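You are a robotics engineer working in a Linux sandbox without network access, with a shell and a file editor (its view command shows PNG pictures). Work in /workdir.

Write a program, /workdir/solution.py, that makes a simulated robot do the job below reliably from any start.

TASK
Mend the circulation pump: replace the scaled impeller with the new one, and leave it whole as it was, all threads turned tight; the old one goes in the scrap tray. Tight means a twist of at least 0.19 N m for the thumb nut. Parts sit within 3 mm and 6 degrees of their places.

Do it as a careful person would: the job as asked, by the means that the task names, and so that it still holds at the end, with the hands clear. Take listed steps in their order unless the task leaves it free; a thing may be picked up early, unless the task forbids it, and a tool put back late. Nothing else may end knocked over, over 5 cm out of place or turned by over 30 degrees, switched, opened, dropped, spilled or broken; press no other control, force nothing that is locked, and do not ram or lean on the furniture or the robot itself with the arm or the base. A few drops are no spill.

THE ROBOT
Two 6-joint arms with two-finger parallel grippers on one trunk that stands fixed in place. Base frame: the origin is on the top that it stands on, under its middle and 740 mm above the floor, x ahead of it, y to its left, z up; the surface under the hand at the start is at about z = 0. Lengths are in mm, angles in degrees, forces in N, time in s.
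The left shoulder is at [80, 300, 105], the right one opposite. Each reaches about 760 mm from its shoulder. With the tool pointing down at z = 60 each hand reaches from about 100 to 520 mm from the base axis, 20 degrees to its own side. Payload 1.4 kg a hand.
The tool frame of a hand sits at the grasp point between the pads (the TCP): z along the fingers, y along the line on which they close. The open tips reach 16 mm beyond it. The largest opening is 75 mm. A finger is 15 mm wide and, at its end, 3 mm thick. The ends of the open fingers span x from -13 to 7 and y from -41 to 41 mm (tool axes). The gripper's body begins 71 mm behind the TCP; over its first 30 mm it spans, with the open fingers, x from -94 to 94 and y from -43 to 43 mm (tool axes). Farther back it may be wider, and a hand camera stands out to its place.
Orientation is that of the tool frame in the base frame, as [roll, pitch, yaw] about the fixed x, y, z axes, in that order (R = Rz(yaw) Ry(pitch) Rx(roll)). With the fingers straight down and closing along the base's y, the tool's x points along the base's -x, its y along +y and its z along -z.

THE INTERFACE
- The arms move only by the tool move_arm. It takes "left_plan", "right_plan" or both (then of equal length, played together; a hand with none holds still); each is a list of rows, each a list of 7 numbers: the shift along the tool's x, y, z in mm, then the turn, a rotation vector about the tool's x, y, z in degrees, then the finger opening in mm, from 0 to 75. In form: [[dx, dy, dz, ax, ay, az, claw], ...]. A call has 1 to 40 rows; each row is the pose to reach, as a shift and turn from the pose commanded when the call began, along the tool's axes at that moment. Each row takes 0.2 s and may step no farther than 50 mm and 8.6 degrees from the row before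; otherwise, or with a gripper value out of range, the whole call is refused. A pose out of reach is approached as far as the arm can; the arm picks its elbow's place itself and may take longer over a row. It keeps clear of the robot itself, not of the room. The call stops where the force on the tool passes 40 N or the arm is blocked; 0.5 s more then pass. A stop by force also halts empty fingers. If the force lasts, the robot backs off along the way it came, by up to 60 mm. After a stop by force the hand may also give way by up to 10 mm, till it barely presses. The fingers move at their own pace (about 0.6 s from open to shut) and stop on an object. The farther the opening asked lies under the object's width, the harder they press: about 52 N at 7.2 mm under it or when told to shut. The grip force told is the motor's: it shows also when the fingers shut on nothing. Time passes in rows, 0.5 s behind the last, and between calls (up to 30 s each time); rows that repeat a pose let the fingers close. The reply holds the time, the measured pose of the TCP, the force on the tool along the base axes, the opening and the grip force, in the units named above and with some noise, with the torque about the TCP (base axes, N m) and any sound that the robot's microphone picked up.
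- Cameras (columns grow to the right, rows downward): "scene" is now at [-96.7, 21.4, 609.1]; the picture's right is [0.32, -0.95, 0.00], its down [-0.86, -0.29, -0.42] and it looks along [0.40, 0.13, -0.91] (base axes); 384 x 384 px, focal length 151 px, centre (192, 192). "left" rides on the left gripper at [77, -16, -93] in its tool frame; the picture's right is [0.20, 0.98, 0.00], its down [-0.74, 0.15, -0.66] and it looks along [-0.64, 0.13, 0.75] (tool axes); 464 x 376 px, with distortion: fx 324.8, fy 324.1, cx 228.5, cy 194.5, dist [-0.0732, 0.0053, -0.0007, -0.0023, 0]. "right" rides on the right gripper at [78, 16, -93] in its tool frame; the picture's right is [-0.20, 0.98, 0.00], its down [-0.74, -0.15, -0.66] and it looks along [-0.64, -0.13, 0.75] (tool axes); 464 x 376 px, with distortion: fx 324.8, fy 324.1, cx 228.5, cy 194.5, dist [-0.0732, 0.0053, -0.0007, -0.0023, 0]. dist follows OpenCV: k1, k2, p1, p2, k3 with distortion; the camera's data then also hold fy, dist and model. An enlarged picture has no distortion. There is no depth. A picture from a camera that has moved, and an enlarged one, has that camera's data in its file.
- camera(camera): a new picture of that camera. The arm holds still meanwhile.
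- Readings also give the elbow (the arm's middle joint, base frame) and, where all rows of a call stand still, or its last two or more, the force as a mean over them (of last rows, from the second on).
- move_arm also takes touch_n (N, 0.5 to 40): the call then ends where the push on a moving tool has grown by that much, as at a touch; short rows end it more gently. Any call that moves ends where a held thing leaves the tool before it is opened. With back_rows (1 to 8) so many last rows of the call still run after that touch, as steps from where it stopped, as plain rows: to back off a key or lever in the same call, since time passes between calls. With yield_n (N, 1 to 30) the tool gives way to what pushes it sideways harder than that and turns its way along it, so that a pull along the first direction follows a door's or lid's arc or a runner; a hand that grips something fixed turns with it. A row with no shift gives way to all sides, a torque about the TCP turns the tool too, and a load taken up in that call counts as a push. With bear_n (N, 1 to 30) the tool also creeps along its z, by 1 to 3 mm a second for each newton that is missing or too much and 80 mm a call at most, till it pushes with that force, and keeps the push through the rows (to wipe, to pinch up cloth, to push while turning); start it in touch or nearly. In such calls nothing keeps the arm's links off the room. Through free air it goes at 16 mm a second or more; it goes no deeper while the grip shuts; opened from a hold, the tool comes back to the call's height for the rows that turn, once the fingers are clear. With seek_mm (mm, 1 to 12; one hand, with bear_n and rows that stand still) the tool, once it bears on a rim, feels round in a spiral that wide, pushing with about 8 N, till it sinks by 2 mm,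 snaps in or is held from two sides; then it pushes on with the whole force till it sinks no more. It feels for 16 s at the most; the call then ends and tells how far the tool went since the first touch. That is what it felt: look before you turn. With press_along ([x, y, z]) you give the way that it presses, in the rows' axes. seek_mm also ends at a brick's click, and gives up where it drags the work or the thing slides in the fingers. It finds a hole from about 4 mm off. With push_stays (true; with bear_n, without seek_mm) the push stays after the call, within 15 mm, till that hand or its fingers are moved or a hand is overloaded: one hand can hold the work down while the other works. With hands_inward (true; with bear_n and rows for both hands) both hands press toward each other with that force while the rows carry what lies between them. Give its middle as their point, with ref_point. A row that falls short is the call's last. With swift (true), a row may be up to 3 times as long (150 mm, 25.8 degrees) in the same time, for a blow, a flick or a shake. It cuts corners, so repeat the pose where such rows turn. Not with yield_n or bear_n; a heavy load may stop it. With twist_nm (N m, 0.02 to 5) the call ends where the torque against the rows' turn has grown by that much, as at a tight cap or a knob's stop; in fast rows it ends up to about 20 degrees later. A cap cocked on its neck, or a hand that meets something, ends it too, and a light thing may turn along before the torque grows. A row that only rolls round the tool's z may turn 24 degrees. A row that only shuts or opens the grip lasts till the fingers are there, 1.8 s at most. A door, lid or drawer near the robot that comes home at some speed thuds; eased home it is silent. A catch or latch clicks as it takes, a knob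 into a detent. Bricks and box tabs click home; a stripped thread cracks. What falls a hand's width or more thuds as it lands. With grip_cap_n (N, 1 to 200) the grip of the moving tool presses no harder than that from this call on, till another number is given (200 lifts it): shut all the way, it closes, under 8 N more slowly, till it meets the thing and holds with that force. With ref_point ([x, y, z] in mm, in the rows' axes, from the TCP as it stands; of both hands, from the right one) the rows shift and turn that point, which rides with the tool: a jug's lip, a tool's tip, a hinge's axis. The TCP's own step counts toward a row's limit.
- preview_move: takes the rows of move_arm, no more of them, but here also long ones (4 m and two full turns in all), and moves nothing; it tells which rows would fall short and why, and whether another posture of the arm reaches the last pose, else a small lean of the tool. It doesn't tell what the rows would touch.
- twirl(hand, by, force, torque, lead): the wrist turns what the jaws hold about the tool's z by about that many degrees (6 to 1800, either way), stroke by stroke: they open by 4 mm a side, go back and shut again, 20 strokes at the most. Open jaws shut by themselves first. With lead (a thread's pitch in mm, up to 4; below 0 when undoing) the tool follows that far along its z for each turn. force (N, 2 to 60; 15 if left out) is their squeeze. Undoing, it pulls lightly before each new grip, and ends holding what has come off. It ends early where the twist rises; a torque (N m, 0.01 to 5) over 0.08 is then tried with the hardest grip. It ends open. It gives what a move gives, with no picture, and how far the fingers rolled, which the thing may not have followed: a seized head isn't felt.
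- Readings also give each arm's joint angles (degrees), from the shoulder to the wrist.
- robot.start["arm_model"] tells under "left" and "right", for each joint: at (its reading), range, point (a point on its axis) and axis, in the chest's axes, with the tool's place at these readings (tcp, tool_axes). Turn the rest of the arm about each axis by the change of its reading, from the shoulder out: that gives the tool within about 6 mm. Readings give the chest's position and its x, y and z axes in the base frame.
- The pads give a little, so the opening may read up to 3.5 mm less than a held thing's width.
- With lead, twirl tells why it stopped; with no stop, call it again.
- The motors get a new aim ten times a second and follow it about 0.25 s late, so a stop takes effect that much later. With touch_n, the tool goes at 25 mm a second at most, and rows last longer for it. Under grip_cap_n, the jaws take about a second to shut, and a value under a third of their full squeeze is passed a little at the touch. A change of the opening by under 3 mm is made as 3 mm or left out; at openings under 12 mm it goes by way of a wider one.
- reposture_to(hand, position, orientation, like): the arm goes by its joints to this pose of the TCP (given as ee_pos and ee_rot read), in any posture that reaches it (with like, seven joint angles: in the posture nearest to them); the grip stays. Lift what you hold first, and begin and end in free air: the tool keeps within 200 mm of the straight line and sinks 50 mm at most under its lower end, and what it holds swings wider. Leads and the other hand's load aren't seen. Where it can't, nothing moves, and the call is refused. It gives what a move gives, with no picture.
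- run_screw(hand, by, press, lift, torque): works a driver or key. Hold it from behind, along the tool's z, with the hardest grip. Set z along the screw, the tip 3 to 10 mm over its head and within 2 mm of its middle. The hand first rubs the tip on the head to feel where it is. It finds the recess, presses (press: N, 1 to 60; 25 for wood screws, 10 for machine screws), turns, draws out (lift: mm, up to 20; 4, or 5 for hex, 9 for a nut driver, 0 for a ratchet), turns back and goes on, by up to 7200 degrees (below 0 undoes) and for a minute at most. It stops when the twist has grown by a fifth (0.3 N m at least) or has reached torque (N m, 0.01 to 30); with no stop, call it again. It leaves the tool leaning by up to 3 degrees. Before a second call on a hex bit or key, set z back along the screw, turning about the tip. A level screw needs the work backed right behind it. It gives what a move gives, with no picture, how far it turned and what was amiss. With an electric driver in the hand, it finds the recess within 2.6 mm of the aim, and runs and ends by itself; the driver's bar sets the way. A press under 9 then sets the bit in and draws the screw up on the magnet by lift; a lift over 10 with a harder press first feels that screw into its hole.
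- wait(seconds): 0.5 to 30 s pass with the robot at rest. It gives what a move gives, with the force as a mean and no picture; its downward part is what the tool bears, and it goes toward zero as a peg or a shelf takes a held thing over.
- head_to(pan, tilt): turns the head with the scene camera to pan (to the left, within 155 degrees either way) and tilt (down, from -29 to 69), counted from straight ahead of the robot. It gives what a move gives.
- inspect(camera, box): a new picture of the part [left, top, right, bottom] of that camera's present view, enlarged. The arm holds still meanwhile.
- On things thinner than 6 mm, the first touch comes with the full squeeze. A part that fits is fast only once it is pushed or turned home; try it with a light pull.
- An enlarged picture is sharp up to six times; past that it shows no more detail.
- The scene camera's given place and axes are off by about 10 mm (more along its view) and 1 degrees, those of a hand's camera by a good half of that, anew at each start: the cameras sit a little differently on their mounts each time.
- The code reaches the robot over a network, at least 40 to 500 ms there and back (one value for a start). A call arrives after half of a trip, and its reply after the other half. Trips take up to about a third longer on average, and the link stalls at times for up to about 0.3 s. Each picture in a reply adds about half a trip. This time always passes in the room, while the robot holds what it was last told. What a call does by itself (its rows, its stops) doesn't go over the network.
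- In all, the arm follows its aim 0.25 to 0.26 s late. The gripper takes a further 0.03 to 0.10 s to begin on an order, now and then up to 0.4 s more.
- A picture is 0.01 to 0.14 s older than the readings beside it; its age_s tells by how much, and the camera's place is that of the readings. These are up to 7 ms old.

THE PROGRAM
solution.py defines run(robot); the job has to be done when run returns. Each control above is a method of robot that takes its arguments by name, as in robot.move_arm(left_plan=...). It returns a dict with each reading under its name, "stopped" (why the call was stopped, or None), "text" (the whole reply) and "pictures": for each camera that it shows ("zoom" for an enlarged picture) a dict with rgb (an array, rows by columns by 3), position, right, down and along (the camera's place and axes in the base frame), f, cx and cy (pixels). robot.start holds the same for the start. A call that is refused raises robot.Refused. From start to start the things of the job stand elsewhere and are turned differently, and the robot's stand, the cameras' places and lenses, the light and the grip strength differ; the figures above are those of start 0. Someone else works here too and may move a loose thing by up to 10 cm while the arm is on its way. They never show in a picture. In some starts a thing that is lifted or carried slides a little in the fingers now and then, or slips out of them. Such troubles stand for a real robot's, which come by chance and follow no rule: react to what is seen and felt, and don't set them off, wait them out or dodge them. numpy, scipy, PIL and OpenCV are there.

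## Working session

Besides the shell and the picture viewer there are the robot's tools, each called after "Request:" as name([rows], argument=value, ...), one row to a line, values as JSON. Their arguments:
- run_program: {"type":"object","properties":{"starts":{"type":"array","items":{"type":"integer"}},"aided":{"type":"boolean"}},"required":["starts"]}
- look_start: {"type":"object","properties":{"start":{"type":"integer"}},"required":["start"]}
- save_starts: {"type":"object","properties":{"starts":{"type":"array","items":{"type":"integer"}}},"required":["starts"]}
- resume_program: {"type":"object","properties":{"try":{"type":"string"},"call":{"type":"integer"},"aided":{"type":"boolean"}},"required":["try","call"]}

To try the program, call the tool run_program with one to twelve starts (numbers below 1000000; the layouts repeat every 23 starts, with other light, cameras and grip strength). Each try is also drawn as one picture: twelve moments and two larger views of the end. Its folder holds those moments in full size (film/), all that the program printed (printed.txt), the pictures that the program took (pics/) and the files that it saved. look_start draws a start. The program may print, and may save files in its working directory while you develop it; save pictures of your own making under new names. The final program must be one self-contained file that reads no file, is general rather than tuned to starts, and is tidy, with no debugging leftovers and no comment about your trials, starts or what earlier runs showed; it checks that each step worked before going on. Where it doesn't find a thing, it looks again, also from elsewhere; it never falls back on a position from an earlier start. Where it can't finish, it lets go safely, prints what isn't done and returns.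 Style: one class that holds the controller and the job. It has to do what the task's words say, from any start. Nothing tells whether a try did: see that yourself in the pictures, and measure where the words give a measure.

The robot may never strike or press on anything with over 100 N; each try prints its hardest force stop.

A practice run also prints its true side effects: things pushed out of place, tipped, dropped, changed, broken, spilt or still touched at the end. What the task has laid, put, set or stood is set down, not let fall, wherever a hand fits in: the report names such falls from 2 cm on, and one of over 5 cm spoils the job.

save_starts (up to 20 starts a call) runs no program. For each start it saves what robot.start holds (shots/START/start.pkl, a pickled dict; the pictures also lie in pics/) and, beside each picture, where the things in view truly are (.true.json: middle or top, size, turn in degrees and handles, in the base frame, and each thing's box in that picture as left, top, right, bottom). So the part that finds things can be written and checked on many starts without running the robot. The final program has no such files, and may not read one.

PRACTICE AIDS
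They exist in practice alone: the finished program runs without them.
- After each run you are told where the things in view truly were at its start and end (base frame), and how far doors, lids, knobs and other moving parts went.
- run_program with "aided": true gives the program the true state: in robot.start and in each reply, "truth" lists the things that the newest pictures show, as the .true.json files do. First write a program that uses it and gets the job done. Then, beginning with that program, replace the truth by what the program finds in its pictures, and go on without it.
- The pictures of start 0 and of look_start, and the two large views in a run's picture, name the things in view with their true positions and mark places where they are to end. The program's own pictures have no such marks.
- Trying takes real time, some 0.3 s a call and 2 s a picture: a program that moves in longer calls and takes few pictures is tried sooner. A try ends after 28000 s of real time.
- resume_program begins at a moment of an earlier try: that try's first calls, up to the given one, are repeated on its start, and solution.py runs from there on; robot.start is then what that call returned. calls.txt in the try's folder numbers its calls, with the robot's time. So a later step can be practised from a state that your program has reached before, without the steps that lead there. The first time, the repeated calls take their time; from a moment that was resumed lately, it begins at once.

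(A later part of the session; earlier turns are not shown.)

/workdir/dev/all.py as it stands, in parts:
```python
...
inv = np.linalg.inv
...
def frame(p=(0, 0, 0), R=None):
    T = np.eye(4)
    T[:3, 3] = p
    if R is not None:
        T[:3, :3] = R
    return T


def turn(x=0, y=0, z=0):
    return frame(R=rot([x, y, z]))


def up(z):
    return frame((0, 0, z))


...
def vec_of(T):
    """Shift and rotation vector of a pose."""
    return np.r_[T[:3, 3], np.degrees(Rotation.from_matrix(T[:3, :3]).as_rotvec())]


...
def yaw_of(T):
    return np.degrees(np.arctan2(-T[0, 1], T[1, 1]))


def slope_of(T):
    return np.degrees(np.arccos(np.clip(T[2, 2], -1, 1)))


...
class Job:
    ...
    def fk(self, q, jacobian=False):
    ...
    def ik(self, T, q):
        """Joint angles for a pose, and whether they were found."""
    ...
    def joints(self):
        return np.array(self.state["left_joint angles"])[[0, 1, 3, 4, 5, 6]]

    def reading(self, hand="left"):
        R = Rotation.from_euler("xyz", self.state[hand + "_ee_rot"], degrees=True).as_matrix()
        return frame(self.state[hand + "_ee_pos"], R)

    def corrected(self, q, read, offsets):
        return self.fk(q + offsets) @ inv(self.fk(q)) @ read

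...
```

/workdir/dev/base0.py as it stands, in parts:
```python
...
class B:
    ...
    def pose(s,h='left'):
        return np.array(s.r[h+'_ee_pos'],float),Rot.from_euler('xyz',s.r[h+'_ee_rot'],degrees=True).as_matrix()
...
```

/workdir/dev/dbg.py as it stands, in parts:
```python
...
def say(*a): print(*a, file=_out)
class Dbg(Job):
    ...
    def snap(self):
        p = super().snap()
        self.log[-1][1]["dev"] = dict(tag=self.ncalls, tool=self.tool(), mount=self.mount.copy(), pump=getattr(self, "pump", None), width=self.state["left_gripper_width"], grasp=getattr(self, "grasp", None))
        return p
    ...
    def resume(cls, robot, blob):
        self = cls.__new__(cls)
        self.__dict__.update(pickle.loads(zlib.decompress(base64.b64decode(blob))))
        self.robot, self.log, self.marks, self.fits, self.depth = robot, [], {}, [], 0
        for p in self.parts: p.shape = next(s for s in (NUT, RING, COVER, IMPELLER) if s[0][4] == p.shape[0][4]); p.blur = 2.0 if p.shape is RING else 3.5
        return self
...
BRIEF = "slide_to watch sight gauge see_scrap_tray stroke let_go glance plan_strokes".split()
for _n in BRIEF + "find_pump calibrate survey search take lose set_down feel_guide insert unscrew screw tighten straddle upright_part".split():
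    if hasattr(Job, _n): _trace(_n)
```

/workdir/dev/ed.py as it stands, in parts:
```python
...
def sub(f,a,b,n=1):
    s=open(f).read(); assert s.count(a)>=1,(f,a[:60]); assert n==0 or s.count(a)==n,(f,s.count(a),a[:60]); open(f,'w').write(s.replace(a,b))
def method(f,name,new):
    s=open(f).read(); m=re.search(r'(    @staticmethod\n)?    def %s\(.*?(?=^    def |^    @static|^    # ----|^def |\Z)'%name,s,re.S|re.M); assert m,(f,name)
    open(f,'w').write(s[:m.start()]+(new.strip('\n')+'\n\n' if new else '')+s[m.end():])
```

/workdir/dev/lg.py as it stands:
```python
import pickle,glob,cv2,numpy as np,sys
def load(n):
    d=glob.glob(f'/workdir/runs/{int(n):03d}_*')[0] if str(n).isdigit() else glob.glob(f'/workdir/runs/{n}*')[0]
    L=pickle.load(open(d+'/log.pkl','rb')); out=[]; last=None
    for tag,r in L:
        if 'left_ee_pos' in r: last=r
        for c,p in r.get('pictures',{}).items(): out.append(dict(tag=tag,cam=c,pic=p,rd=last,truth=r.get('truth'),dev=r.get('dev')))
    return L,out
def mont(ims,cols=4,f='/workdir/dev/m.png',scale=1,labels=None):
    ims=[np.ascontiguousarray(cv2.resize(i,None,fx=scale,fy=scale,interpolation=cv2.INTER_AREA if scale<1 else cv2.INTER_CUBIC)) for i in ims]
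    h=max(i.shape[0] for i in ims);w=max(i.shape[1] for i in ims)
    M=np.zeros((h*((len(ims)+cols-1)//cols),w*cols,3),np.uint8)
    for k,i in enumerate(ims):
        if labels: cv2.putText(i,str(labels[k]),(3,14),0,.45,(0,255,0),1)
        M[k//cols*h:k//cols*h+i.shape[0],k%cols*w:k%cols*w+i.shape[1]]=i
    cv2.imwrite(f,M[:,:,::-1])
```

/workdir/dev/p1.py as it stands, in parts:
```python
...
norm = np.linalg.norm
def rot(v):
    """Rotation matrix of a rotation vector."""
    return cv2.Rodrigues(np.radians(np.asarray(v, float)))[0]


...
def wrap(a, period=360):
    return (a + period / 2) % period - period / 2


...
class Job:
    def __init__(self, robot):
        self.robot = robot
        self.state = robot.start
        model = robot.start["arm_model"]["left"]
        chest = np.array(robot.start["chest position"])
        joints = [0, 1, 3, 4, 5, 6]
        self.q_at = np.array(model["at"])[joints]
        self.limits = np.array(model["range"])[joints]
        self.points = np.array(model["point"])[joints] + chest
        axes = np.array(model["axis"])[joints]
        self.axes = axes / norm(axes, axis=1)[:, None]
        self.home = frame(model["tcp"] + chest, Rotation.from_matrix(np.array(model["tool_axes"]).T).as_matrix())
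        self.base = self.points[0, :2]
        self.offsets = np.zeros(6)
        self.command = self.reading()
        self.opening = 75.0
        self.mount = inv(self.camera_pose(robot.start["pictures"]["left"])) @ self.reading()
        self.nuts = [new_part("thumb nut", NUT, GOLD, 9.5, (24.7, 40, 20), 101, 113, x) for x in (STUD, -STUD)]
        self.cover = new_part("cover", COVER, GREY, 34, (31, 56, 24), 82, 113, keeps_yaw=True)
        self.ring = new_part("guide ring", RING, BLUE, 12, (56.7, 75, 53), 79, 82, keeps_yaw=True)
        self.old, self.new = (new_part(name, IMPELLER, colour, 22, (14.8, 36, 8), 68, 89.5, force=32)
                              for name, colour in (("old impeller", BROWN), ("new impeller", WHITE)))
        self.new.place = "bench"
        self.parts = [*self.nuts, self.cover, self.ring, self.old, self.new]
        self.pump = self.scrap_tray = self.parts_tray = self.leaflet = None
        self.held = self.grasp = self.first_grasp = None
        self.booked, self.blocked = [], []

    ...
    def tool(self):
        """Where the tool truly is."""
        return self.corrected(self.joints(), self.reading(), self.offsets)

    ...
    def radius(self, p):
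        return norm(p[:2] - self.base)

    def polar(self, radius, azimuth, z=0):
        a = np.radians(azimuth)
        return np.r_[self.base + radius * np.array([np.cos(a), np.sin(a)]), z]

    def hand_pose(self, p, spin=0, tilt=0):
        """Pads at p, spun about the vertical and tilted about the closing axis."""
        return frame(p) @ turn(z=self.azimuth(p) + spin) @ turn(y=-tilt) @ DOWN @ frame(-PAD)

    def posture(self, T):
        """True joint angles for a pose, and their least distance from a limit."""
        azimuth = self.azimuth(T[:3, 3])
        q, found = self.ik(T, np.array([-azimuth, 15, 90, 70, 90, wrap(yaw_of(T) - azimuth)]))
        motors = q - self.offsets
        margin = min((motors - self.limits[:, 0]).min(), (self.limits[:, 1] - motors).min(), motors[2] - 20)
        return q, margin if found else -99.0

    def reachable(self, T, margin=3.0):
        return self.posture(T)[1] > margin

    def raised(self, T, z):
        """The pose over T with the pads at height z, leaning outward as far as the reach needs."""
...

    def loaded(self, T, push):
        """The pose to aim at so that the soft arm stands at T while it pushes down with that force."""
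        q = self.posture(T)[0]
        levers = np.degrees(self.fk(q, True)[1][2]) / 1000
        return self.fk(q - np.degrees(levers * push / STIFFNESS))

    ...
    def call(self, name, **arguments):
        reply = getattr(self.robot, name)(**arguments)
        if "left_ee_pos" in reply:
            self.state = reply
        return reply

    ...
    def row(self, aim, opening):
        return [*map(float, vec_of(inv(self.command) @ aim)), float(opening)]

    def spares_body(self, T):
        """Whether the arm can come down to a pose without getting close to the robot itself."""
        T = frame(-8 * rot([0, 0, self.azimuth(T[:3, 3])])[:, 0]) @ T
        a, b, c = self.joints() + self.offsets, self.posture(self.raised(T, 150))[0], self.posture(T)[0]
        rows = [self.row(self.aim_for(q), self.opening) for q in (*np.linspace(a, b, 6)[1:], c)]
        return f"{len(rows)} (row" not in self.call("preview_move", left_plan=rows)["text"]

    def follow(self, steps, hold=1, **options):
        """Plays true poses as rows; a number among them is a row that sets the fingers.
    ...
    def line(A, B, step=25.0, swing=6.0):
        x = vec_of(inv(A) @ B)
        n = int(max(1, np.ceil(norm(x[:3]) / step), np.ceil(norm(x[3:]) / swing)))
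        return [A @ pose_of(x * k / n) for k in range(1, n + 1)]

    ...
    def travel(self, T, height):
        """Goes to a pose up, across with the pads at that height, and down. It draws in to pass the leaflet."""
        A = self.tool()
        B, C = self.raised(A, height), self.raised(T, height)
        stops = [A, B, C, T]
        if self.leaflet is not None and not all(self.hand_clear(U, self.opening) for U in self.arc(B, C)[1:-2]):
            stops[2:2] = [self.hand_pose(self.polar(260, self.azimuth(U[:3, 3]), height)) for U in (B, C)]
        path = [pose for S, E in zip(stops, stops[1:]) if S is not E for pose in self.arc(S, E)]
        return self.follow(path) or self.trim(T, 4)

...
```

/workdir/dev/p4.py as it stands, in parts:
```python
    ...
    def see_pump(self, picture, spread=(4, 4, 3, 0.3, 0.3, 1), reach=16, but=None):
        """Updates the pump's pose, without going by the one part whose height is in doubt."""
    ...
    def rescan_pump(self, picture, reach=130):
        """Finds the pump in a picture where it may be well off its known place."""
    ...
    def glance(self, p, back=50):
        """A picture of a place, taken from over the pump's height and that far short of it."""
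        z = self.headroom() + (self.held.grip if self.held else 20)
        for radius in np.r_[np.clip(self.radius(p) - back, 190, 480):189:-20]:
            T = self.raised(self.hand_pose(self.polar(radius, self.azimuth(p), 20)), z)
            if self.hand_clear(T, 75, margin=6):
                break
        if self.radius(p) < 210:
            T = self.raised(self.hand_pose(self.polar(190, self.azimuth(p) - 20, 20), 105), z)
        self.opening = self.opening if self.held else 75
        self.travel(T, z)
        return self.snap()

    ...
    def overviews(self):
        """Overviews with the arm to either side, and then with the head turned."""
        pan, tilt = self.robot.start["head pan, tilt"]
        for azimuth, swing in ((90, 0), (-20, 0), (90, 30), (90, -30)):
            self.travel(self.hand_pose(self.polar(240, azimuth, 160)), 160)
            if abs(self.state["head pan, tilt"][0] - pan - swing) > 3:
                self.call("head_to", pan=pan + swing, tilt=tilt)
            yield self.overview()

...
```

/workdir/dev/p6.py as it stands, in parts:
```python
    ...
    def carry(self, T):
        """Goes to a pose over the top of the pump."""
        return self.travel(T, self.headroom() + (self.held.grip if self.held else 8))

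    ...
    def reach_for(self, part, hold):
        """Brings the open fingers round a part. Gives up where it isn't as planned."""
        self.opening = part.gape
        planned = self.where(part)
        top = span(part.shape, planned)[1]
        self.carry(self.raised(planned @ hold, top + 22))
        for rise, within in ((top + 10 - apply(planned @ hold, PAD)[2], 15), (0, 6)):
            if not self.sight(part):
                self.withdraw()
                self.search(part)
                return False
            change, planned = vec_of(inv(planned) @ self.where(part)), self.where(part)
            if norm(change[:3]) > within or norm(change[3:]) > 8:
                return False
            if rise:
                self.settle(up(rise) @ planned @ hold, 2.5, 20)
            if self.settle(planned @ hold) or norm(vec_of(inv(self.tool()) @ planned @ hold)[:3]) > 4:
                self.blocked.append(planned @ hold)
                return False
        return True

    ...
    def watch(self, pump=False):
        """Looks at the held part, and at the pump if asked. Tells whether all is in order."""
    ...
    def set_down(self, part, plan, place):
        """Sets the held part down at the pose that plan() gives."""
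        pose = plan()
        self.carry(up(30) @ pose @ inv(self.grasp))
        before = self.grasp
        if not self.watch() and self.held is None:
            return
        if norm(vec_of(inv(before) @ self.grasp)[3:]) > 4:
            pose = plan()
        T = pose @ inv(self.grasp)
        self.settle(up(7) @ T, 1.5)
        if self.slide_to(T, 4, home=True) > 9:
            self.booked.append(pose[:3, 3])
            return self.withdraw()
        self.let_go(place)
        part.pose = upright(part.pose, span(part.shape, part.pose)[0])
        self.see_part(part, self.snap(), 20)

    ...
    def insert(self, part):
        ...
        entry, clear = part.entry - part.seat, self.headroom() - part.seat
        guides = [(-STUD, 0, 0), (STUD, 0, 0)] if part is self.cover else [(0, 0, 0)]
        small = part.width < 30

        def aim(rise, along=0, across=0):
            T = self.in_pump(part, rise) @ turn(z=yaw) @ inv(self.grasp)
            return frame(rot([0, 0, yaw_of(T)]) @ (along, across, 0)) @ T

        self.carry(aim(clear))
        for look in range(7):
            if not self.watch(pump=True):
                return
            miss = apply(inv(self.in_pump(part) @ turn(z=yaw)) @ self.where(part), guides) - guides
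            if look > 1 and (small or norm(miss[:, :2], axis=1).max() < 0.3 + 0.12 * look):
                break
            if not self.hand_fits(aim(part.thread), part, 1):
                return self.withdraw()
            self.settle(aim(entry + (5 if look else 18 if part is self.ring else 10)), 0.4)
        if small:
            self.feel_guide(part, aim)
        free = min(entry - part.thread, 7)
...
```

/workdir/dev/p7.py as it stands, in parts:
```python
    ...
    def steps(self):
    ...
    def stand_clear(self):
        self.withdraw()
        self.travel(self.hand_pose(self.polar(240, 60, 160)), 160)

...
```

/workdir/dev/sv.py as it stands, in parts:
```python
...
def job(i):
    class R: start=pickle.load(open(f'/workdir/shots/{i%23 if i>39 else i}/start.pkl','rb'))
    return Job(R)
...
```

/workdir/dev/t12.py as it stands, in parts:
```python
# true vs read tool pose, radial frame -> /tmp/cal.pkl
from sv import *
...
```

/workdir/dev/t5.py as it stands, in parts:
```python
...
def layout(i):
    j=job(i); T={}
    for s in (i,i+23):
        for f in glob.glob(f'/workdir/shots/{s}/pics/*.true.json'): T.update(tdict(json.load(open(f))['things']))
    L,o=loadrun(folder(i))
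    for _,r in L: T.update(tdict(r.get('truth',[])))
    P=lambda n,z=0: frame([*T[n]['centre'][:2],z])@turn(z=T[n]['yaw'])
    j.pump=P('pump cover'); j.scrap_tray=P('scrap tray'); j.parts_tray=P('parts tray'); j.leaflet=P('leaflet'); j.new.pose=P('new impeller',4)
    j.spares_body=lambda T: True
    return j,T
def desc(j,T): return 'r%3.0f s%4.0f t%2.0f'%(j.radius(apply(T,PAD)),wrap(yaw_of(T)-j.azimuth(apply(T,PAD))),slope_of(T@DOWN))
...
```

```bash
cd /workdir/dev; cat > t13.py <<'E'
from sv import *
np.set_printoptions(suppress=True,precision=1,linewidth=220)
out=pickle.load(open('/tmp/cal.pkl','rb'))
for run,rows in out.items():
    if run[:3]=='017' and run[-2:] not in('20','t9'): continue
    s=int(run.split('start')[1]); j=job(s); rows=rows[1:8]+rows[8::8]
    start=j.reading(); q0=j.joints()
    def A(r,d,sh): return j.fk(j.ik(frame(-sh)@r['read'],r['q'])[0]+d)
    def B(r,d,sh): return frame(-sh)@j.corrected(r['q'],r['read'],d)
    txt=run
    for name,f in (('A',A),('B',B)):
        def res(x):
            P=frame((x[9],x[10],0))
            return np.r_[x[:6]/3,x[6:9]/50,x[9:11]/.4,x[11]/.4,np.concatenate([vec_of(inv(f(r,x[:6],x[6:9]))@P@r['P']@turn(z=x[11])@r['seen'])/np.repeat([.8,.25],3) for r in rows])]
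        o=least_squares(res,np.zeros(12),loss='soft_l1',f_scale=3,diff_step=None,x_scale=1,jac=lambda x: np.stack([(res(x+.05*e)-res(x-.05*e))/.1 for e in np.eye(12)],1),max_nfev=8); x=o.x
        e=o.fun[12:].reshape(-1,6)*np.repeat([.8,.25],3)
        at0=f(dict(read=start,q=q0),x[:6],x[6:9])[:3,3]-start[:3,3]
        txt+=' | %s d%s s%s start%s rms %.2f %.2f'%(name,x[:6],x[6:9],at0,np.sqrt((e[:,:3]**2).sum(1).mean()),np.sqrt((e[:,3:]**2).sum(1).mean()))
    print(txt,flush=True)
E
export OMP_NUM_THREADS=1; time python t13.py
```

```text
017_start20 | A d[-0.5  0.2  0.1 -3.8 -0.5  0.8] s[18.  -0.1 -2.4] start[-2.4  0.5 -1.5] rms 1.24 0.47 | B d[-0.4  0.2  0.2 -3.8 -0.6  0.8] s[17.8 -0.7 -2.8] start[-2.3  0.4 -1.5] rms 1.25 0.46
017_start9 | A d[-0.2 -0.2 -0.2  2.3 -0.3 -2.5] s[-8.5  1.7  3.7] start[-0.3  0.7  0.2] rms 0.81 0.36 | B d[-0.2 -0.2 -0.2  2.3 -0.3 -2.5] s[-8.6  1.6  3.6] start[-0.2  0.5  0.2] rms 0.81 0.36
019_start1 | A d[-0.5 -0.1  0.  -3.1  0.5 -2.2] s[15.8  6.  -1.4] start[-2.8 -0.3 -0.6] rms 1.10 0.45 | B d[-0.5 -0.  -0.  -3.1  0.3 -2.2] s[16.   6.  -1.5] start[-2.7 -0.4 -0.6] rms 1.09 0.45
019_start10 | A d[-0.2 -0.3 -0.  -2.2  0.   2.6] s[ 9.7 -1.3 -0.4] start[-0.3  0.3  0.3] rms 0.99 0.45 | B d[-0.2 -0.2 -0.  -2.3  0.   2.6] s[ 9.9 -1.3 -0.6] start[-0.3  0.3  0.2] rms 0.98 0.44
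019_start11 | A d[-0.4  0.6 -0.3  4.3  0.1  0.9] s[-13.5   1.9   2.3] start[-3.   0.4 -0.3] rms 1.19 0.47 | B d[-0.3  0.6 -0.2  4.2  0.1  1. ] s[-13.5   1.4   2.2] start[-2.9  0.2 -0.3] rms 1.18 0.46
019_start12 | A d[ 1.   0.1 -1.8  1.4  2.8  1.9] s[0.9 0.6 6.7] start[0.2 0.5 0.3] rms 1.04 0.52 | B d[ 1.   0.2 -1.8  1.4  2.8  1.9] s[0.8 0.7 6.6] start[0.1 0.4 0.2] rms 1.04 0.52
019_start16 | A d[-0.3 -0.2 -0.1  1.1  1.4  0. ] s[-4.2  2.5  3.3] start[-3.  -3.3 -0.3] rms 0.94 0.43 | B d[-0.3 -0.2 -0.1  1.   1.4  0. ] s[-4.2  2.3  3.3] start[-2.8 -3.2 -0.3] rms 0.94 0.43
019_start2 | A d[ 0.3 -0.  -1.1 -2.6  0.3  0.1] s[14.3 -1.2  2.7] start[ 0.8  0.6 -0.2] rms 0.91 0.47 | B d[-1.   0.1 -1.7 -2.2  0.2 -0.2] s[19.5  4.   4.5] start[-4.3  2.9 -0.4] rms 0.90 0.47
019_start22 | A d[-1.3 -0.4  0.2  1.2 -4.3  1.3] s[-4.9 -4.7  1.8] start[-0.8 -1.1  1.3] rms 1.31 0.50 | B d[-1.5 -0.4  0.1  1.2 -4.4  1.3] s[-4.7 -4.1  2. ] start[-0.8 -1.   1.3] rms 1.31 0.51
019_start3 | A d[ 0.7 -0.5 -0.5  0.9 -1.1  2.4] s[-2.4 -7.6  4.2] start[ 6.8  1.2 -0.5] rms 1.04 0.92 | B d[ 0.6 -0.5 -0.5  0.9 -1.1  2.4] s[-2.5 -7.3  4.1] start[ 6.6  1.  -0.5] rms 1.05 0.92
019_start4 | A d[-0.4  0.1 -0.6  0.1 -0.8  0. ] s[ 3.2 -0.3  1. ] start[-1.2  0.4  0.4] rms 0.77 0.44 | B d[-0.4  0.1 -0.6  0.1 -0.8  0. ] s[ 3.2 -0.2  1. ] start[-1.3  0.4  0.4] rms 0.77 0.44
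019_start5 | A d[ 0.8 -0.5 -0.4 -0.2  2.2 -0.7] s[2.3 1.  3.4] start[-0.   1.2  0.5] rms 0.90 0.43 | B d[ 0.8 -0.5 -0.4 -0.3  2.2 -0.7] s[2.4 0.9 3.4] start[0.  1.1 0.5] rms 0.90 0.43
019_start6 | A d[-0.4 -0.   0.4 -1.3 -0.5  5. ] s[ 4.2 -2.9 -2.5] start[-0.4 -0.4 -0. ] rms 0.96 0.37 | B d[-0.3  0.   0.4 -1.3 -0.5  5.1] s[ 4.3 -3.  -2.6] start[-0.4 -0.4 -0. ] rms 0.96 0.37
019_start8 | A d[ 0.5 -0.3  0.2  2.6  1.3 -1.8] s[-11.6   1.9   1.9] start[-0.   0.8  1.6] rms 0.90 0.34 | B d[ 0.5 -0.3  0.2  2.6  1.3 -1.8] s[-11.6   1.8   1.7] start[-0.   0.6  1.6] rms 0.89 0.33
020_start13 | A d[-2.   6.1 -5.9  8.6 -0.7  0.4] s[-7.6  2.1 -5.4] start[-4.2  7.2  0.2] rms 3.10 1.29 | B d[-2.   6.1 -5.7  8.5 -0.7  0.4] s[-8.   1.9 -5. ] start[-3.9  7.1  0.3] rms 3.03 1.35
020_start15 | A d[ 0.5  0.2 -0.8  4.5 -0.2 -0.3] s[-15.3  -3.8   5.5] start[0.1 0.7 0.2] rms 1.15 0.56 | B d[ 0.5  0.3 -0.9  4.5 -0.3 -0.3] s[-15.2  -3.8   5.6] start[0.2 0.4 0.2] rms 1.13 0.56
020_start17 | A d[ 0.  -0.9  0.8  2.7  0.4 -1.1] s[-13.7   0.5   2.4] start[-0.6  1.4  2.6] rms 0.76 0.35 | B d[ 0.1 -0.8  0.7  2.7  0.4 -1.1] s[-13.2   0.3   2.2] start[-0.7  1.2  2.3] rms 0.74 0.34
020_start21 | A d[ 0.   0.  -0.3 -1.   1.2 -0.2] s[7.  3.2 0.4] start[-1.5  0.4 -0.1] rms 0.88 0.34 | B d[-0.  -0.  -0.2 -1.1  1.2 -0.2] s[7.  3.3 0.2] start[-1.6  0.4 -0.1] rms 0.88 0.34
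020_start3 | A d[ 0.1 -0.2 -0.6  0.7 -1.1  2.2] s[-0.4 -4.5  2.6] start[ 3.3  0.5 -0.1] rms 0.94 0.53 | B d[ 0.1 -0.2 -0.6  0.7 -1.1  2.2] s[-0.4 -4.3  2.6] start[ 3.1  0.4 -0.1] rms 0.94 0.53
020_start5 | A d[ 0.7 -0.7  0.1 -0.6  2.2 -0.7] s[2.1 1.6 2.3] start[-0.3  1.   0.7] rms 0.94 0.35 | B d[ 0.7 -0.7  0.1 -0.6  2.2 -0.7] s[2.1 1.6 2.5] start[-0.3  1.   0.7] rms 0.95 0.35
real	0m55.745s
user	0m55.603s
sys	0m0.060s
```

```bash
cd /workdir/dev
cat > t14.py <<'E'
from sv import *
np.set_printoptions(suppress=True,precision=1,linewidth=220)
out=pickle.load(open('/tmp/cal.pkl','rb'))
tot={}
for run,rows in out.items():
    s=int(run.split('start')[1]); j=job(s); cal=rows[:8]
    txt=run[:11].ljust(11)
    for name,mask,prior in (('old',[0,0,0],[1,1,1.5,2.5,2.5,2.5]),('xyz',[1,1,1],[1,.5,.7,3,3,3]),('xy',[1,1,0],[1,.7,1,3,3,3])):
        f=lambda r,d: frame(-(j.fk(j.q_at+d)[:3,3]-j.home[:3,3])*mask)@j.corrected(r['q'],r['read'],d)
        def res(x):
            P=frame((x[6],x[7],0))@turn(z=x[8])
            return np.r_[x[:6]/prior,np.concatenate([vec_of(inv(f(r,x[:6]))@P@r['seen'])/np.repeat([.8,.25],3) for r in cal])]
        P=rows[0]['P']; x=least_squares(res,np.r_[np.zeros(6),P[:2,3],yaw_of(P)],loss='soft_l1',f_scale=3).x
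        E=np.array([np.r_[vec_of(f(r,x[:6])@inv(r['seen'])@up(100))-np.r_[x[6:8],100,0,0,0],slope_of(f(r,x[:6])@inv(r['seen']))] for r in rows[1::3]])
        W=np.array([j.ik(f(r,x[:6]),r['q'])[0][3]-j.ik(r['true'],r['q'])[0][3] for r in rows[1::3]])
        txt+=' |%s %s P%s z%4.1f/%.1f t%.2f w%4.1f'%(name,x[1:4],x[6:8]-P[:2,3],E[:,2].mean(),E[:,2].std(),np.sqrt((E[:,6]**2).mean()),W.mean())
        tot.setdefault(name,[]).append([np.sqrt((E[:,2]**2).mean()),np.sqrt((E[:,6]**2).mean()),abs(W.mean())])
    print(txt,flush=True)
for k,v in tot.items(): print(k,np.round(np.mean(v,0),2).tolist())
E
export OMP_NUM_THREADS=1; time python t14.py
```

```text
017_start0  |old [-0.6  0.8  1.2] P[-7.5  4. ] z 0.0/0.5 t0.58 w 0.1 |xyz [ 0.2 -0.1  1.3] P[ 0.8 -2.9] z-0.5/0.5 t0.59 w 0.2 |xy [-0.5  0.6  1.2] P[ 0.8 -1.8] z-0.0/0.5 t0.58 w 0.3
017_start14 |old [-0.4  0.2 -0.4] P[0.3 4.4] z-0.0/0.6 t0.43 w 0.1 |xyz [ 0.3  0.  -0.8] P[-0.  -0.3] z-0.5/0.5 t0.43 w-0.0 |xy [-0.3  0.1 -0.3] P[-0.4 -0.6] z-0.0/0.5 t0.43 w 0.1
017_start16 |old [-0.3  0.8  0.3] P[-3.7  1.2] z-0.1/0.8 t0.44 w 0.2 |xyz [-0.3 -0.   1.1] P[1.6 3.2] z 0.0/0.8 t0.44 w 0.0 |xy [-0.3  0.7  0.3] P[2.1 3.3] z-0.1/0.8 t0.44 w-0.0
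017_start20 |old [-0.3  0.  -3.4] P[14.8 -2.1] z 0.4/0.7 t0.52 w 1.9 |xyz [-0.8 -0.7 -2. ] P[0.4 2.9] z 1.4/1.0 t0.52 w 0.4 |xy [-0.2 -0.  -3.4] P[0.8 1.1] z 0.4/0.7 t0.52 w 0.1
017_start7  |old [-0.6  0.5 -0.3] P[0.3 5.7] z-0.2/0.3 t0.47 w-0.0 |xyz [-0.2 -0.1  0. ] P[ 0.  -1.6] z-0.4/0.2 t0.47 w-0.0 |xy [-0.5  0.4 -0.3] P[ 0.  -1.7] z-0.2/0.3 t0.47 w 0.0
017_start9  |old [-0.4  0.9  1.4] P[-9.3  1.3] z-0.2/0.4 t0.27 w-0.4 |xyz [-0.1 -0.   2. ] P[-0.2 -0.4] z-0.3/0.3 t0.27 w-0.1 |xy [-0.3  0.7  1.4] P[ 0.1 -0.1] z-0.2/0.4 t0.27 w-0.1
019_start1  |old [-0.3 -0.  -2.9] P[13.5  4.1] z 0.1/0.4 t0.34 w 0.9 |xyz [-0.6 -0.3 -2.4] P[1.4 2.6] z 0.5/0.4 t0.34 w 0.1 |xy [-0.3 -0.1 -2.9] P[1.4 1.7] z 0.1/0.4 t0.34 w-0.0
019_start10 |old [-0.2 -0.3 -2. ] P[ 9.7 -2.2] z 0.0/0.5 t0.41 w 0.5 |xyz [-0.  -0.2 -2.2] P[ 0.4 -0.1] z-0.1/0.4 t0.41 w 0.1 |xy [-0.2 -0.3 -2. ] P[ 0.3 -0. ] z 0.0/0.5 t0.41 w 0.1
019_start11 |old [0.3 0.7 3.5] P[-15.1  -1. ] z-0.4/0.6 t0.34 w-2.4 |xyz [-0.1 -0.6  5.2] P[0.7 1.3] z 0.1/0.6 t0.34 w 0.1 |xy [0.4 0.6 3.5] P[ 2.2 -0.5] z-0.4/0.6 t0.34 w 0.3
019_start12 |old [-0.4  0.4 -0.2] P[2.5 5.7] z-0.0/0.7 t0.34 w-0.1 |xyz [ 0.1 -0.1 -0.3] P[ 2.9 -1.9] z-0.5/0.5 t0.34 w-0.0 |xy [-0.3  0.3 -0.2] P[ 3.  -0.9] z-0.1/0.7 t0.34 w 0.1
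019_start16 |old [-0.3  0.7  0.3] P[-3.5  1.2] z-0.3/1.0 t0.45 w 0.2 |xyz [-0.3 -0.   1.1] P[1.7 3. ] z-0.2/1.0 t0.44 w 0.0 |xy [-0.2  0.7  0.3] P[2.2 3.1] z-0.3/1.0 t0.45 w 0.0
019_start2  |old [-0.3 -0.2 -3.2] P[14.4  0.9] z 0.4/0.4 t0.37 w 1.0 |xyz [-0.1 -0.2 -3.3] P[ 0.2 -0.4] z 0.1/0.3 t0.37 w 0.3 |xy [-0.3 -0.3 -3.2] P[0.4 0.2] z 0.4/0.4 t0.36 w 0.4
019_start22 |old [-0.4  0.5  0.8] P[ -5.9 -11.3] z 0.1/0.4 t0.34 w-0.2 |xyz [ 0.6 -0.   0.4] P[0.1 1.4] z-0.8/0.8 t0.35 w-0.2 |xy [-0.3  0.4  0.9] P[-0.3  2. ] z 0.1/0.4 t0.34 w-0.0
019_start3  |old [-0.5  0.4  0.1] P[-1.5 -3.5] z-0.2/0.5 t0.39 w 0.1 |xyz [-0.3 -0.2  0.5] P[-2.9  0.8] z-0.2/0.4 t0.39 w 0.0 |xy [-0.4  0.3  0.1] P[-2.8  1.2] z-0.2/0.5 t0.39 w-0.0
019_start4  |old [-0.2 -0.1 -0.1] P[ 1.7 -2.4] z-0.1/0.6 t0.37 w 0.1 |xyz [ 0.2 -0.2 -0.4] P[1.4 0.3] z-0.4/0.4 t0.37 w 0.1 |xy [-0.1 -0.1 -0.1] P[1.2 0.4] z-0.1/0.5 t0.37 w 0.1
019_start5  |old [-0.6  0.6 -1.1] P[4.1 5.5] z-0.1/0.4 t0.35 w 0.1 |xyz [-0.2 -0.2 -0.7] P[ 1.8 -2. ] z-0.4/0.4 t0.35 w 0.0 |xy [-0.5  0.4 -1.1] P[ 1.9 -1.6] z-0.1/0.4 t0.35 w 0.1
019_start6  |old [-0.3  0.3 -0.8] P[ 1.7 -3.5] z 0.1/0.4 t0.31 w 0.7 |xyz [-0.1  0.1 -0.8] P[-0.6  1.6] z-0.1/0.4 t0.31 w 0.0 |xy [-0.2  0.2 -0.7] P[-0.6  1.8] z 0.1/0.4 t0.31 w 0.1
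019_start8  |old [-0.5  0.8  2.3] P[-12.    4.3] z 0.1/0.6 t0.29 w-0.0 |xyz [ 0.5 -0.1  2.2] P[ 1.  -2.5] z-0.4/0.4 t0.29 w 0.1 |xy [-0.4  0.7  2.3] P[ 0.9 -1. ] z 0.1/0.5 t0.29 w 0.2
020_start13 |old [0.  2.1 5.6] P[-31.2  -4.7] z-0.3/0.5 t0.61 w-3.8 |xyz [-0.3 -0.5  8.6] P[-2.5 -0.5] z 0.2/0.6 t0.63 w 0.2 |xy [0.3 1.7 5.7] P[ 0.3 -2.3] z-0.3/0.4 t0.61 w 0.5
020_start15 |old [0.1 0.7 3.2] P[-13.4  -1.8] z-0.1/0.5 t0.36 w-0.9 |xyz [0.2 0.2 3.6] P[ 2.3 -1.2] z-0.3/0.5 t0.35 w 0.4 |xy [0.2 0.6 3.2] P[ 2.6 -1.3] z-0.1/0.5 t0.36 w 0.5
020_start17 |old [-0.7  1.1  2.2] P[-12.6   0.8] z-0.2/0.4 t0.39 w 0.4 |xyz [-0.  -0.1  2.8] P[ 0.9 -1.3] z-0.5/0.4 t0.40 w-0.0 |xy [-0.6  1.   2.2] P[ 1.  -1.3] z-0.2/0.4 t0.40 w 0.1
020_start21 |old [-0.5  0.4 -1.2] P[5.4 4.3] z 0.3/0.5 t0.31 w 0.5 |xyz [-0.2 -0.1 -1. ] P[1.7 0.5] z-0.0/0.4 t0.31 w 0.2 |xy [-0.4  0.2 -1.2] P[1.8 0.7] z 0.2/0.5 t0.31 w 0.3
020_start3  |old [-0.4  0.3  0.1] P[-1.  -3.5] z 0.3/0.7 t0.35 w 0.2 |xyz [-0.3 -0.2  0.5] P[-2.8  0.7] z 0.3/0.6 t0.35 w 0.0 |xy [-0.3  0.2  0.1] P[-2.5  0.7] z 0.2/0.6 t0.35 w 0.0
020_start5  |old [-0.5  0.4 -1. ] P[4.9 5.3] z-0.0/0.3 t0.29 w 0.2 |xyz [-0.2 -0.2 -0.8] P[ 2.  -1.9] z-0.2/0.4 t0.29 w 0.1 |xy [-0.4  0.3 -1. ] P[ 2.  -1.7] z-0.1/0.3 t0.29 w 0.2
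old [0.56, 0.39, 0.63]
xyz [0.66, 0.39, 0.11]
xy [0.55, 0.39, 0.14]
real	0m21.869s
user	0m21.760s
sys	0m0.060s
```

```bash
cd /workdir/dev; mkdir -p v3; cp p?.py dbg.py v3/; python - <<'E'
from ed import *
sub('p1.py',"        self.offsets = np.zeros(6)\n","        self.offsets, self.doubt = np.zeros(6), 9.0\n")
method('p1.py','corrected','''
    def drift(self, offsets):
        """The readings are right at the hand's first place. This is the shift that the offsets would cause there."""
        return frame((self.fk(self.q_at + offsets) - self.home)[:3, 3] * [1, 1, 0])

    def corrected(self, q, read, offsets):
        return inv(self.drift(offsets)) @ self.fk(q + offsets) @ inv(self.fk(q)) @ read

    def motors(self, T, q):
        """The joint readings at a true pose, searched for from those given, and whether they were found."""
        q, found = self.ik(self.drift(self.offsets) @ T, q + self.offsets)
        return q - self.offsets, found
''')
method('p1.py','posture','''
    def posture(self, T):
        """True joint angles for a pose, and the least distance of them or their readings from a limit."""
        azimuth = self.azimuth(T[:3, 3])
        q, found = self.ik(T, np.array([-azimuth, 15, 90, 70, 90, wrap(yaw_of(T) - azimuth)]))
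        motors, found = self.motors(T, q - self.offsets) if found else (q, False)
        angles = np.array([q - self.doubt, q + self.doubt, motors])
        margin = min((angles - self.limits[:, 0]).min(), (self.limits[:, 1] - angles).min(), angles[:, 2].min() - 20)
        return q, margin if found else -99.0
''')
method('p1.py','aim_for','''
    def aim_for(self, motors, slack=0.3):
        """The pose to command for joint readings."""
        return self.fk(np.clip(motors, self.limits[:, 0] + slack, self.limits[:, 1] - slack))
''')
method('p1.py','spares_body','''
    def spares_body(self, T):
        """Whether the arm can come down to a pose without getting close to the robot itself."""
        T = frame(-8 * rot([0, 0, self.azimuth(T[:3, 3])])[:, 0]) @ T
        over, at = (self.motors(U, self.posture(U)[0])[0] for U in (self.raised(T, 150), T))
        rows = [self.row(self.aim_for(q), self.opening) for q in (*np.linspace(self.joints(), over, 6)[1:], at)]
        return f"{len(rows)} (row" not in self.call("preview_move", left_plan=rows)["text"]
''')
method('p1.py','follow','''
    def follow(self, steps, hold=1, slack=0.3, **options):
        """Plays true poses as rows; a number among them is a row that sets the fingers.

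        From a row that falls short it goes on farther from the joints' limits. Returns why it stopped early, if it did.
        """
        q, aim, plan = self.joints(), self.command, []
        for k, step in enumerate(steps):
            aims = [aim]
            if np.isscalar(step):
                self.opening = step
            else:
                q = self.motors(step, q)[0]
                aims = self.line(aim, self.aim_for(q, slack), *((120, 25) if options.get("swift") else (45, 8)))
            plan += [(aim, self.opening, k) for aim in aims]
            aim = aims[-1]
        plan += plan[-1:] * hold
        while plan:
            part, plan = plan[:40], plan[40:]
            reply = self.call("move_arm", left_plan=[self.row(aim, opening) for aim, opening, _ in part], **options)
            if reply["stopped"] or any("out of reach" in key for key in reply):
                self.command = self.reading()
                if reply["stopped"] or slack > 4:
                    return reply["stopped"] or "out of reach"
                _, self.opening, k = min(part, key=lambda entry: norm(self.row(entry[0], 0)))
                return self.follow(steps[k:], hold, slack + 2, **options)
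            self.command = part[-1][0]
        return None
''')
sub('p1.py','''            stops[2:2] = [self.hand_pose(self.polar(260, self.azimuth(U[:3, 3]), height)) for U in (B, C)]
''','''            stops[2:2] = [self.hovering(260, self.azimuth(U[:3, 3]), height) for U in (B, C)]
''')
sub('p1.py','''    def loaded(self, T, push):''','''    def hovering(self, radius, azimuth, z, spin=0):
        return self.raised(self.hand_pose(self.polar(radius, azimuth, 20), spin), z)

    def loaded(self, T, push):''')
sub('p4.py',"T = self.raised(self.hand_pose(self.polar(radius, self.azimuth(p), 20)), z)","T = self.hovering(radius, self.azimuth(p), z)")
sub('p4.py',"T = self.raised(self.hand_pose(self.polar(190, self.azimuth(p) - 20, 20), 105), z)","T = self.hovering(190, self.azimuth(p) - 20, z, 105)")
sub('p4.py',"self.travel(self.hand_pose(self.polar(240, azimuth, 160)), 160)","self.travel(self.hovering(240, azimuth, 160), 160)")
sub('p7.py',"self.travel(self.hand_pose(self.polar(240, 60, 160)), 160)","self.travel(self.hovering(240, 60, 160), 160)")
method('p4.py','calibrate','''
    def fit_offsets(self, sightings):
        """Adds the present view of the pump to the sightings, and fits the joints' offsets and the pump's pose to them."""
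        sightings.append((self.joints(), self.reading(), inv(self.pump) @ self.tool()))

        def misses(x):
            pump = frame((x[6], x[7], 0)) @ turn(z=x[8])
            views = [vec_of(inv(self.corrected(q, read, x[:6])) @ pump @ seen) for q, read, seen in sightings]
            return np.r_[x[:6] / [1, 0.7, 1, 3, 3, 3], (views / np.repeat([0.8, 0.25], 3)).ravel()]

        x = least_squares(misses, np.r_[self.offsets, self.pump[:2, 3], yaw_of(self.pump)], loss="soft_l1", f_scale=3).x
        self.offsets, self.pump = x[:6], frame((x[6], x[7], 0)) @ turn(z=x[8])
        self.doubt = max(0, 3 - len(sightings))

    def calibrate(self):
        """Looks at the pump from several postures to learn how far the joints truly are from their readings."""
        sightings = []
        self.fit_offsets(sightings)
        for back, spin in ((30, 0), (0, 55), (0, 105), (70, 30), (0, -55), (0, -105), (-20, 0)):
            p = self.pump[:3, 3]
            self.travel(self.hovering(max(self.radius(p) - back, 190), self.azimuth(p), 155, spin), 155)
            picture = self.snap()
            if self.see_pump(picture, (8, 8, 6, 2, 2, 2), 35) or self.rescan_pump(picture, 50):
                self.fit_offsets(sightings)
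        if len(sightings) < 4:
            raise RuntimeError("the hand camera doesn't make out the pump")
''')
sub('p6.py','''        self.carry(self.raised(planned @ hold, top + 22))
''','''        if self.carry(self.raised(planned @ hold, top + 22)):
            self.blocked.append(planned @ hold)
            return False
''')
sub('p6.py','''        self.carry(up(30) @ pose @ inv(self.grasp))
        before = self.grasp
        if not self.watch() and self.held is None:
            return
''','''        stopped, before = self.carry(up(30) @ pose @ inv(self.grasp)), self.grasp
        self.watch()
        if stopped or self.held is None:
            return self.booked.append(pose[:3, 3]) if self.held else None
''')
sub('p6.py','''        self.carry(aim(clear))
        for look in range(7):
            if not self.watch(pump=True):
                return
''','''        stopped = self.carry(aim(clear))
        for look in range(7):
            if not self.watch(pump=True) or stopped:
                return
''')
sub('dbg.py',"        self.robot, self.log, self.marks, self.fits, self.depth = robot, [], {}, [], 0\n","        self.robot, self.log, self.marks, self.fits, self.depth = robot, [], {}, [], 0\n")
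sub('dbg.py','''    def spares_body(self, T):''','''    def fit_offsets(self, s):
        super().fit_offsets(s); say("   offsets", self.offsets, self.pump[:2, 3])
    def spares_body(self, T):''')
sub('t5.py',"    j.spares_body=lambda T: True\n","    j.spares_body=lambda T: True; j.doubt=0\n    if len(sys.argv)>3: j.offsets=np.array([0,0,0,*map(float,sys.argv[3].split(','))])\n")
E
grep -n "offsets" p?.py | cut -c1-170; export OMP_NUM_THREADS=1;  (python t5.py 0 23 8,4,5 > /tmp/a.txt 2>&1 &  python t5.py 0 23 -8,-4,-5 > /tmp/b.txt 2>&1; wait); grep -h -B1 -E "FAIL|RELAY" /tmp/a.txt | cut -c1-250; echo; grep -h -B1 -E "FAIL|RELAY" /tmp/b.txt | cut -c1-250; grep -h -E "^ ?(6|11|20|13|9) " /tmp/a.txt /tmp/b.txt | cut -c1-250
```

```text
p1.py:170:        self.offsets, self.doubt = np.zeros(6), 9.0
p1.py:219:    def drift(self, offsets):
p1.py:220:        """The readings are right at the hand's first place. This is the shift that the offsets would cause there."""
p1.py:221:        return frame((self.fk(self.q_at + offsets) - self.home)[:3, 3] * [1, 1, 0])
p1.py:223:    def corrected(self, q, read, offsets):
p1.py:224:        return inv(self.drift(offsets)) @ self.fk(q + offsets) @ inv(self.fk(q)) @ read
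p1.py:228:        q, found = self.ik(self.drift(self.offsets) @ T, q + self.offsets)
p1.py:229:        return q - self.offsets, found
p1.py:233:        return self.corrected(self.joints(), self.reading(), self.offsets)
p1.py:253:        motors, found = self.motors(T, q - self.offsets) if found else (q, False)
p4.py:204:    def fit_offsets(self, sightings):
p4.py:205:        """Adds the present view of the pump to the sightings, and fits the joints' offsets and the pump's pose to them."""
p4.py:213:        x = least_squares(misses, np.r_[self.offsets, self.pump[:2, 3], yaw_of(self.pump)], loss="soft_l1", f_scale=3).x
p4.py:214:        self.offsets, self.pump = x[:6], frame((x[6], x[7], 0)) @ turn(z=x[8])
p4.py:220:        self.fit_offsets(sightings)
p4.py:226:                self.fit_offsets(sightings)
14 r312  (0, -115, 115) (6, -110, 115) |thu s   0 t 0 > r240 s  -0 t 0 |thu s   0 t12 > r255 s   0 t12 |cov s  60 t12 > r375 s  30 t12 |gui s   0 t 0 > r210 s   0 t 0 |old s   0 t 6 > r366 s   0 t 6
       |new r568 s   0 t30 > RELAY |gui r210 s   0 t 0 > s   0 t 0 |cov r375 s  60 t 0 > s  90 t 0 |thu r240 s   0 t 0 > s   0 t 0 |thu r255 s   0 t12 > s  60 t12 3s
--
22 r315  (0, -115, 115) (6, -110, 115) |thu s   0 t 0 > r225 s   0 t 0 |thu s  -0 t12 > r210 s  -0 t12 |cov s -60 t12 > r300 s -30 t12 |gui s   0 t 0 > r270 s  -0 t 0 |old s   0 t 6 > r372 s  -0 t 6
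       |new r504 s   0 t18 > RELAY |gui r270 s   0 t 0 > s   0 t 0 |cov r300 s -75 t 0 > s-105 t 0 |thu r225 s   0 t 0 > s   0 t 0 |thu r210 s   0 t12 > s -60 t12 4s

14 r312  (0, -115, 115) (18, -65, 65) |thu s   0 t12 > r240 s  -0 t12 |thu s   0 t18 > r255 s   0 t18 |cov s  30 t18 > r375 s   0 t18 |gui s   0 t12 > r210 s   0 t12 |old s   0 t12 > r366 s   0 t12
       |new r568 s   0 t36 > RELAY |gui r210 s   0 t12 > s   0 t12 |cov r375 s   0 t12 > s  30 t12 |thu r240 s   0 t 6 > s   0 t 6 |thu r255 s   0 t18 > s   0 t18 6s
--
22 r315  (0, -115, 115) (24, -70, 70) |thu s   0 t12 > r225 s  -0 t12 |thu s   0 t18 > r210 s  -0 t18 |cov s -30 t18 > r300 s   0 t18 |gui s   0 t12 > r270 s  -0 t12 |old s   0 t12 > r372 s  -0 t12
       |new r504 s   0 t24 > RELAY |gui r270 s   0 t12 > s   0 t12 |cov r300 s -90 t16 > s-120 t16 |thu r225 s   0 t12 > s   0 t12 |thu r210 s   0 t18 > s   0 t18 6s
 6 r394  (6, -115, 115) (6, -90, 90) |thu s   0 t12 > r255 s   0 t12 |thu s   0 t12 > r210 s   0 t12 |cov s   0 t18 > r255 s   0 t18 |gui s   0 t 6 > r300 s   0 t 6 |old s   0 t12 > r347 s   0 t12
 9 r285  (0, -115, 115) (0, -115, 115) |thu s   0 t 6 > r360 s   0 t 6 |thu s   0 t 0 > r405 s   0 t 0 |cov s  30 t 6 > r300 s   0 t 6 |gui s   0 t 0 > r390 s   0 t 0 |old s   0 t 0 > r562 s   0 t28
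11 r388  (12, -80, 80) (0, -115, 115) |thu s   0 t12 > r255 s   0 t12 |thu s   0 t 6 > r210 s   0 t 6 |cov s  15 t12 > r300 s  30 t12 |gui s   0 t 6 > r315 s   0 t 6 |old s   0 t12 > r368 s   0 t12
13 r370  (0, -115, 115) (6, -110, 115) |thu s   0 t 6 > r300 s   0 t 6 |thu s   0 t12 > r240 s  -0 t12 |cov s -15 t12 > r240 s  60 t12 |gui s   0 t 6 > r225 s   0 t 6 |old s   0 t 6 > r368 s   0 t 6
20 r394  (0, -115, 115) (18, -65, 65) |thu s   0 t 6 > r225 s   0 t 6 |thu s   0 t18 > r285 s   0 t18 |cov s -45 t18 > r240 s   0 t18 |gui s   0 t 6 > r240 s   0 t 6 |old s   0 t12 > r368 s   0 t12
 6 r394  (24, -65, 70) (24, -60, 60) |thu s   0 t18 > r255 s   0 t18 |thu s   0 t18 > r210 s   0 t18 |cov s   0 t24 > r255 s   0 t24 |gui s   0 t18 > r300 s   0 t18 |old s   0 t18 > r347 s   0 t18
 9 r285  (12, -75, 80) (0, -115, 115) |thu s   0 t12 > r360 s   0 t12 |thu s   0 t12 > r405 s   0 t12 |cov s  30 t18 > r300 s   0 t18 |gui s   0 t 6 > r390 s   0 t 6 |old s   0 t12 > r564 s   0 t32
11 r388  (24, -60, 60) (18, -65, 65) |thu s   0 t18 > r255 s   0 t18 |thu s   0 t18 > r210 s   0 t18 |cov s  15 t24 > r300 s  30 t24 |gui s   0 t18 > r315 s   0 t18 |old s   0 t18 > r368 s   0 t18
13 r370  (18, -65, 70) (24, -70, 70) |thu s   0 t18 > r300 s   0 t18 |thu s   0 t18 > r240 s  -0 t18 |cov s   0 t18 > r240 s   0 t18 |gui s   0 t12 > r225 s   0 t12 |old s   0 t18 > r368 s   0 t18
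20 r394  (12, -70, 75) (24, -45, 45) |thu s   0 t12 > r225 s   0 t12 |thu s   0 t24 > r285 s   0 t24 |cov s -30 t24 > r240 s   0 t24 |gui s   0 t18 > r240 s   0 t18 |old s   0 t18 > r368 s   0 t18
```

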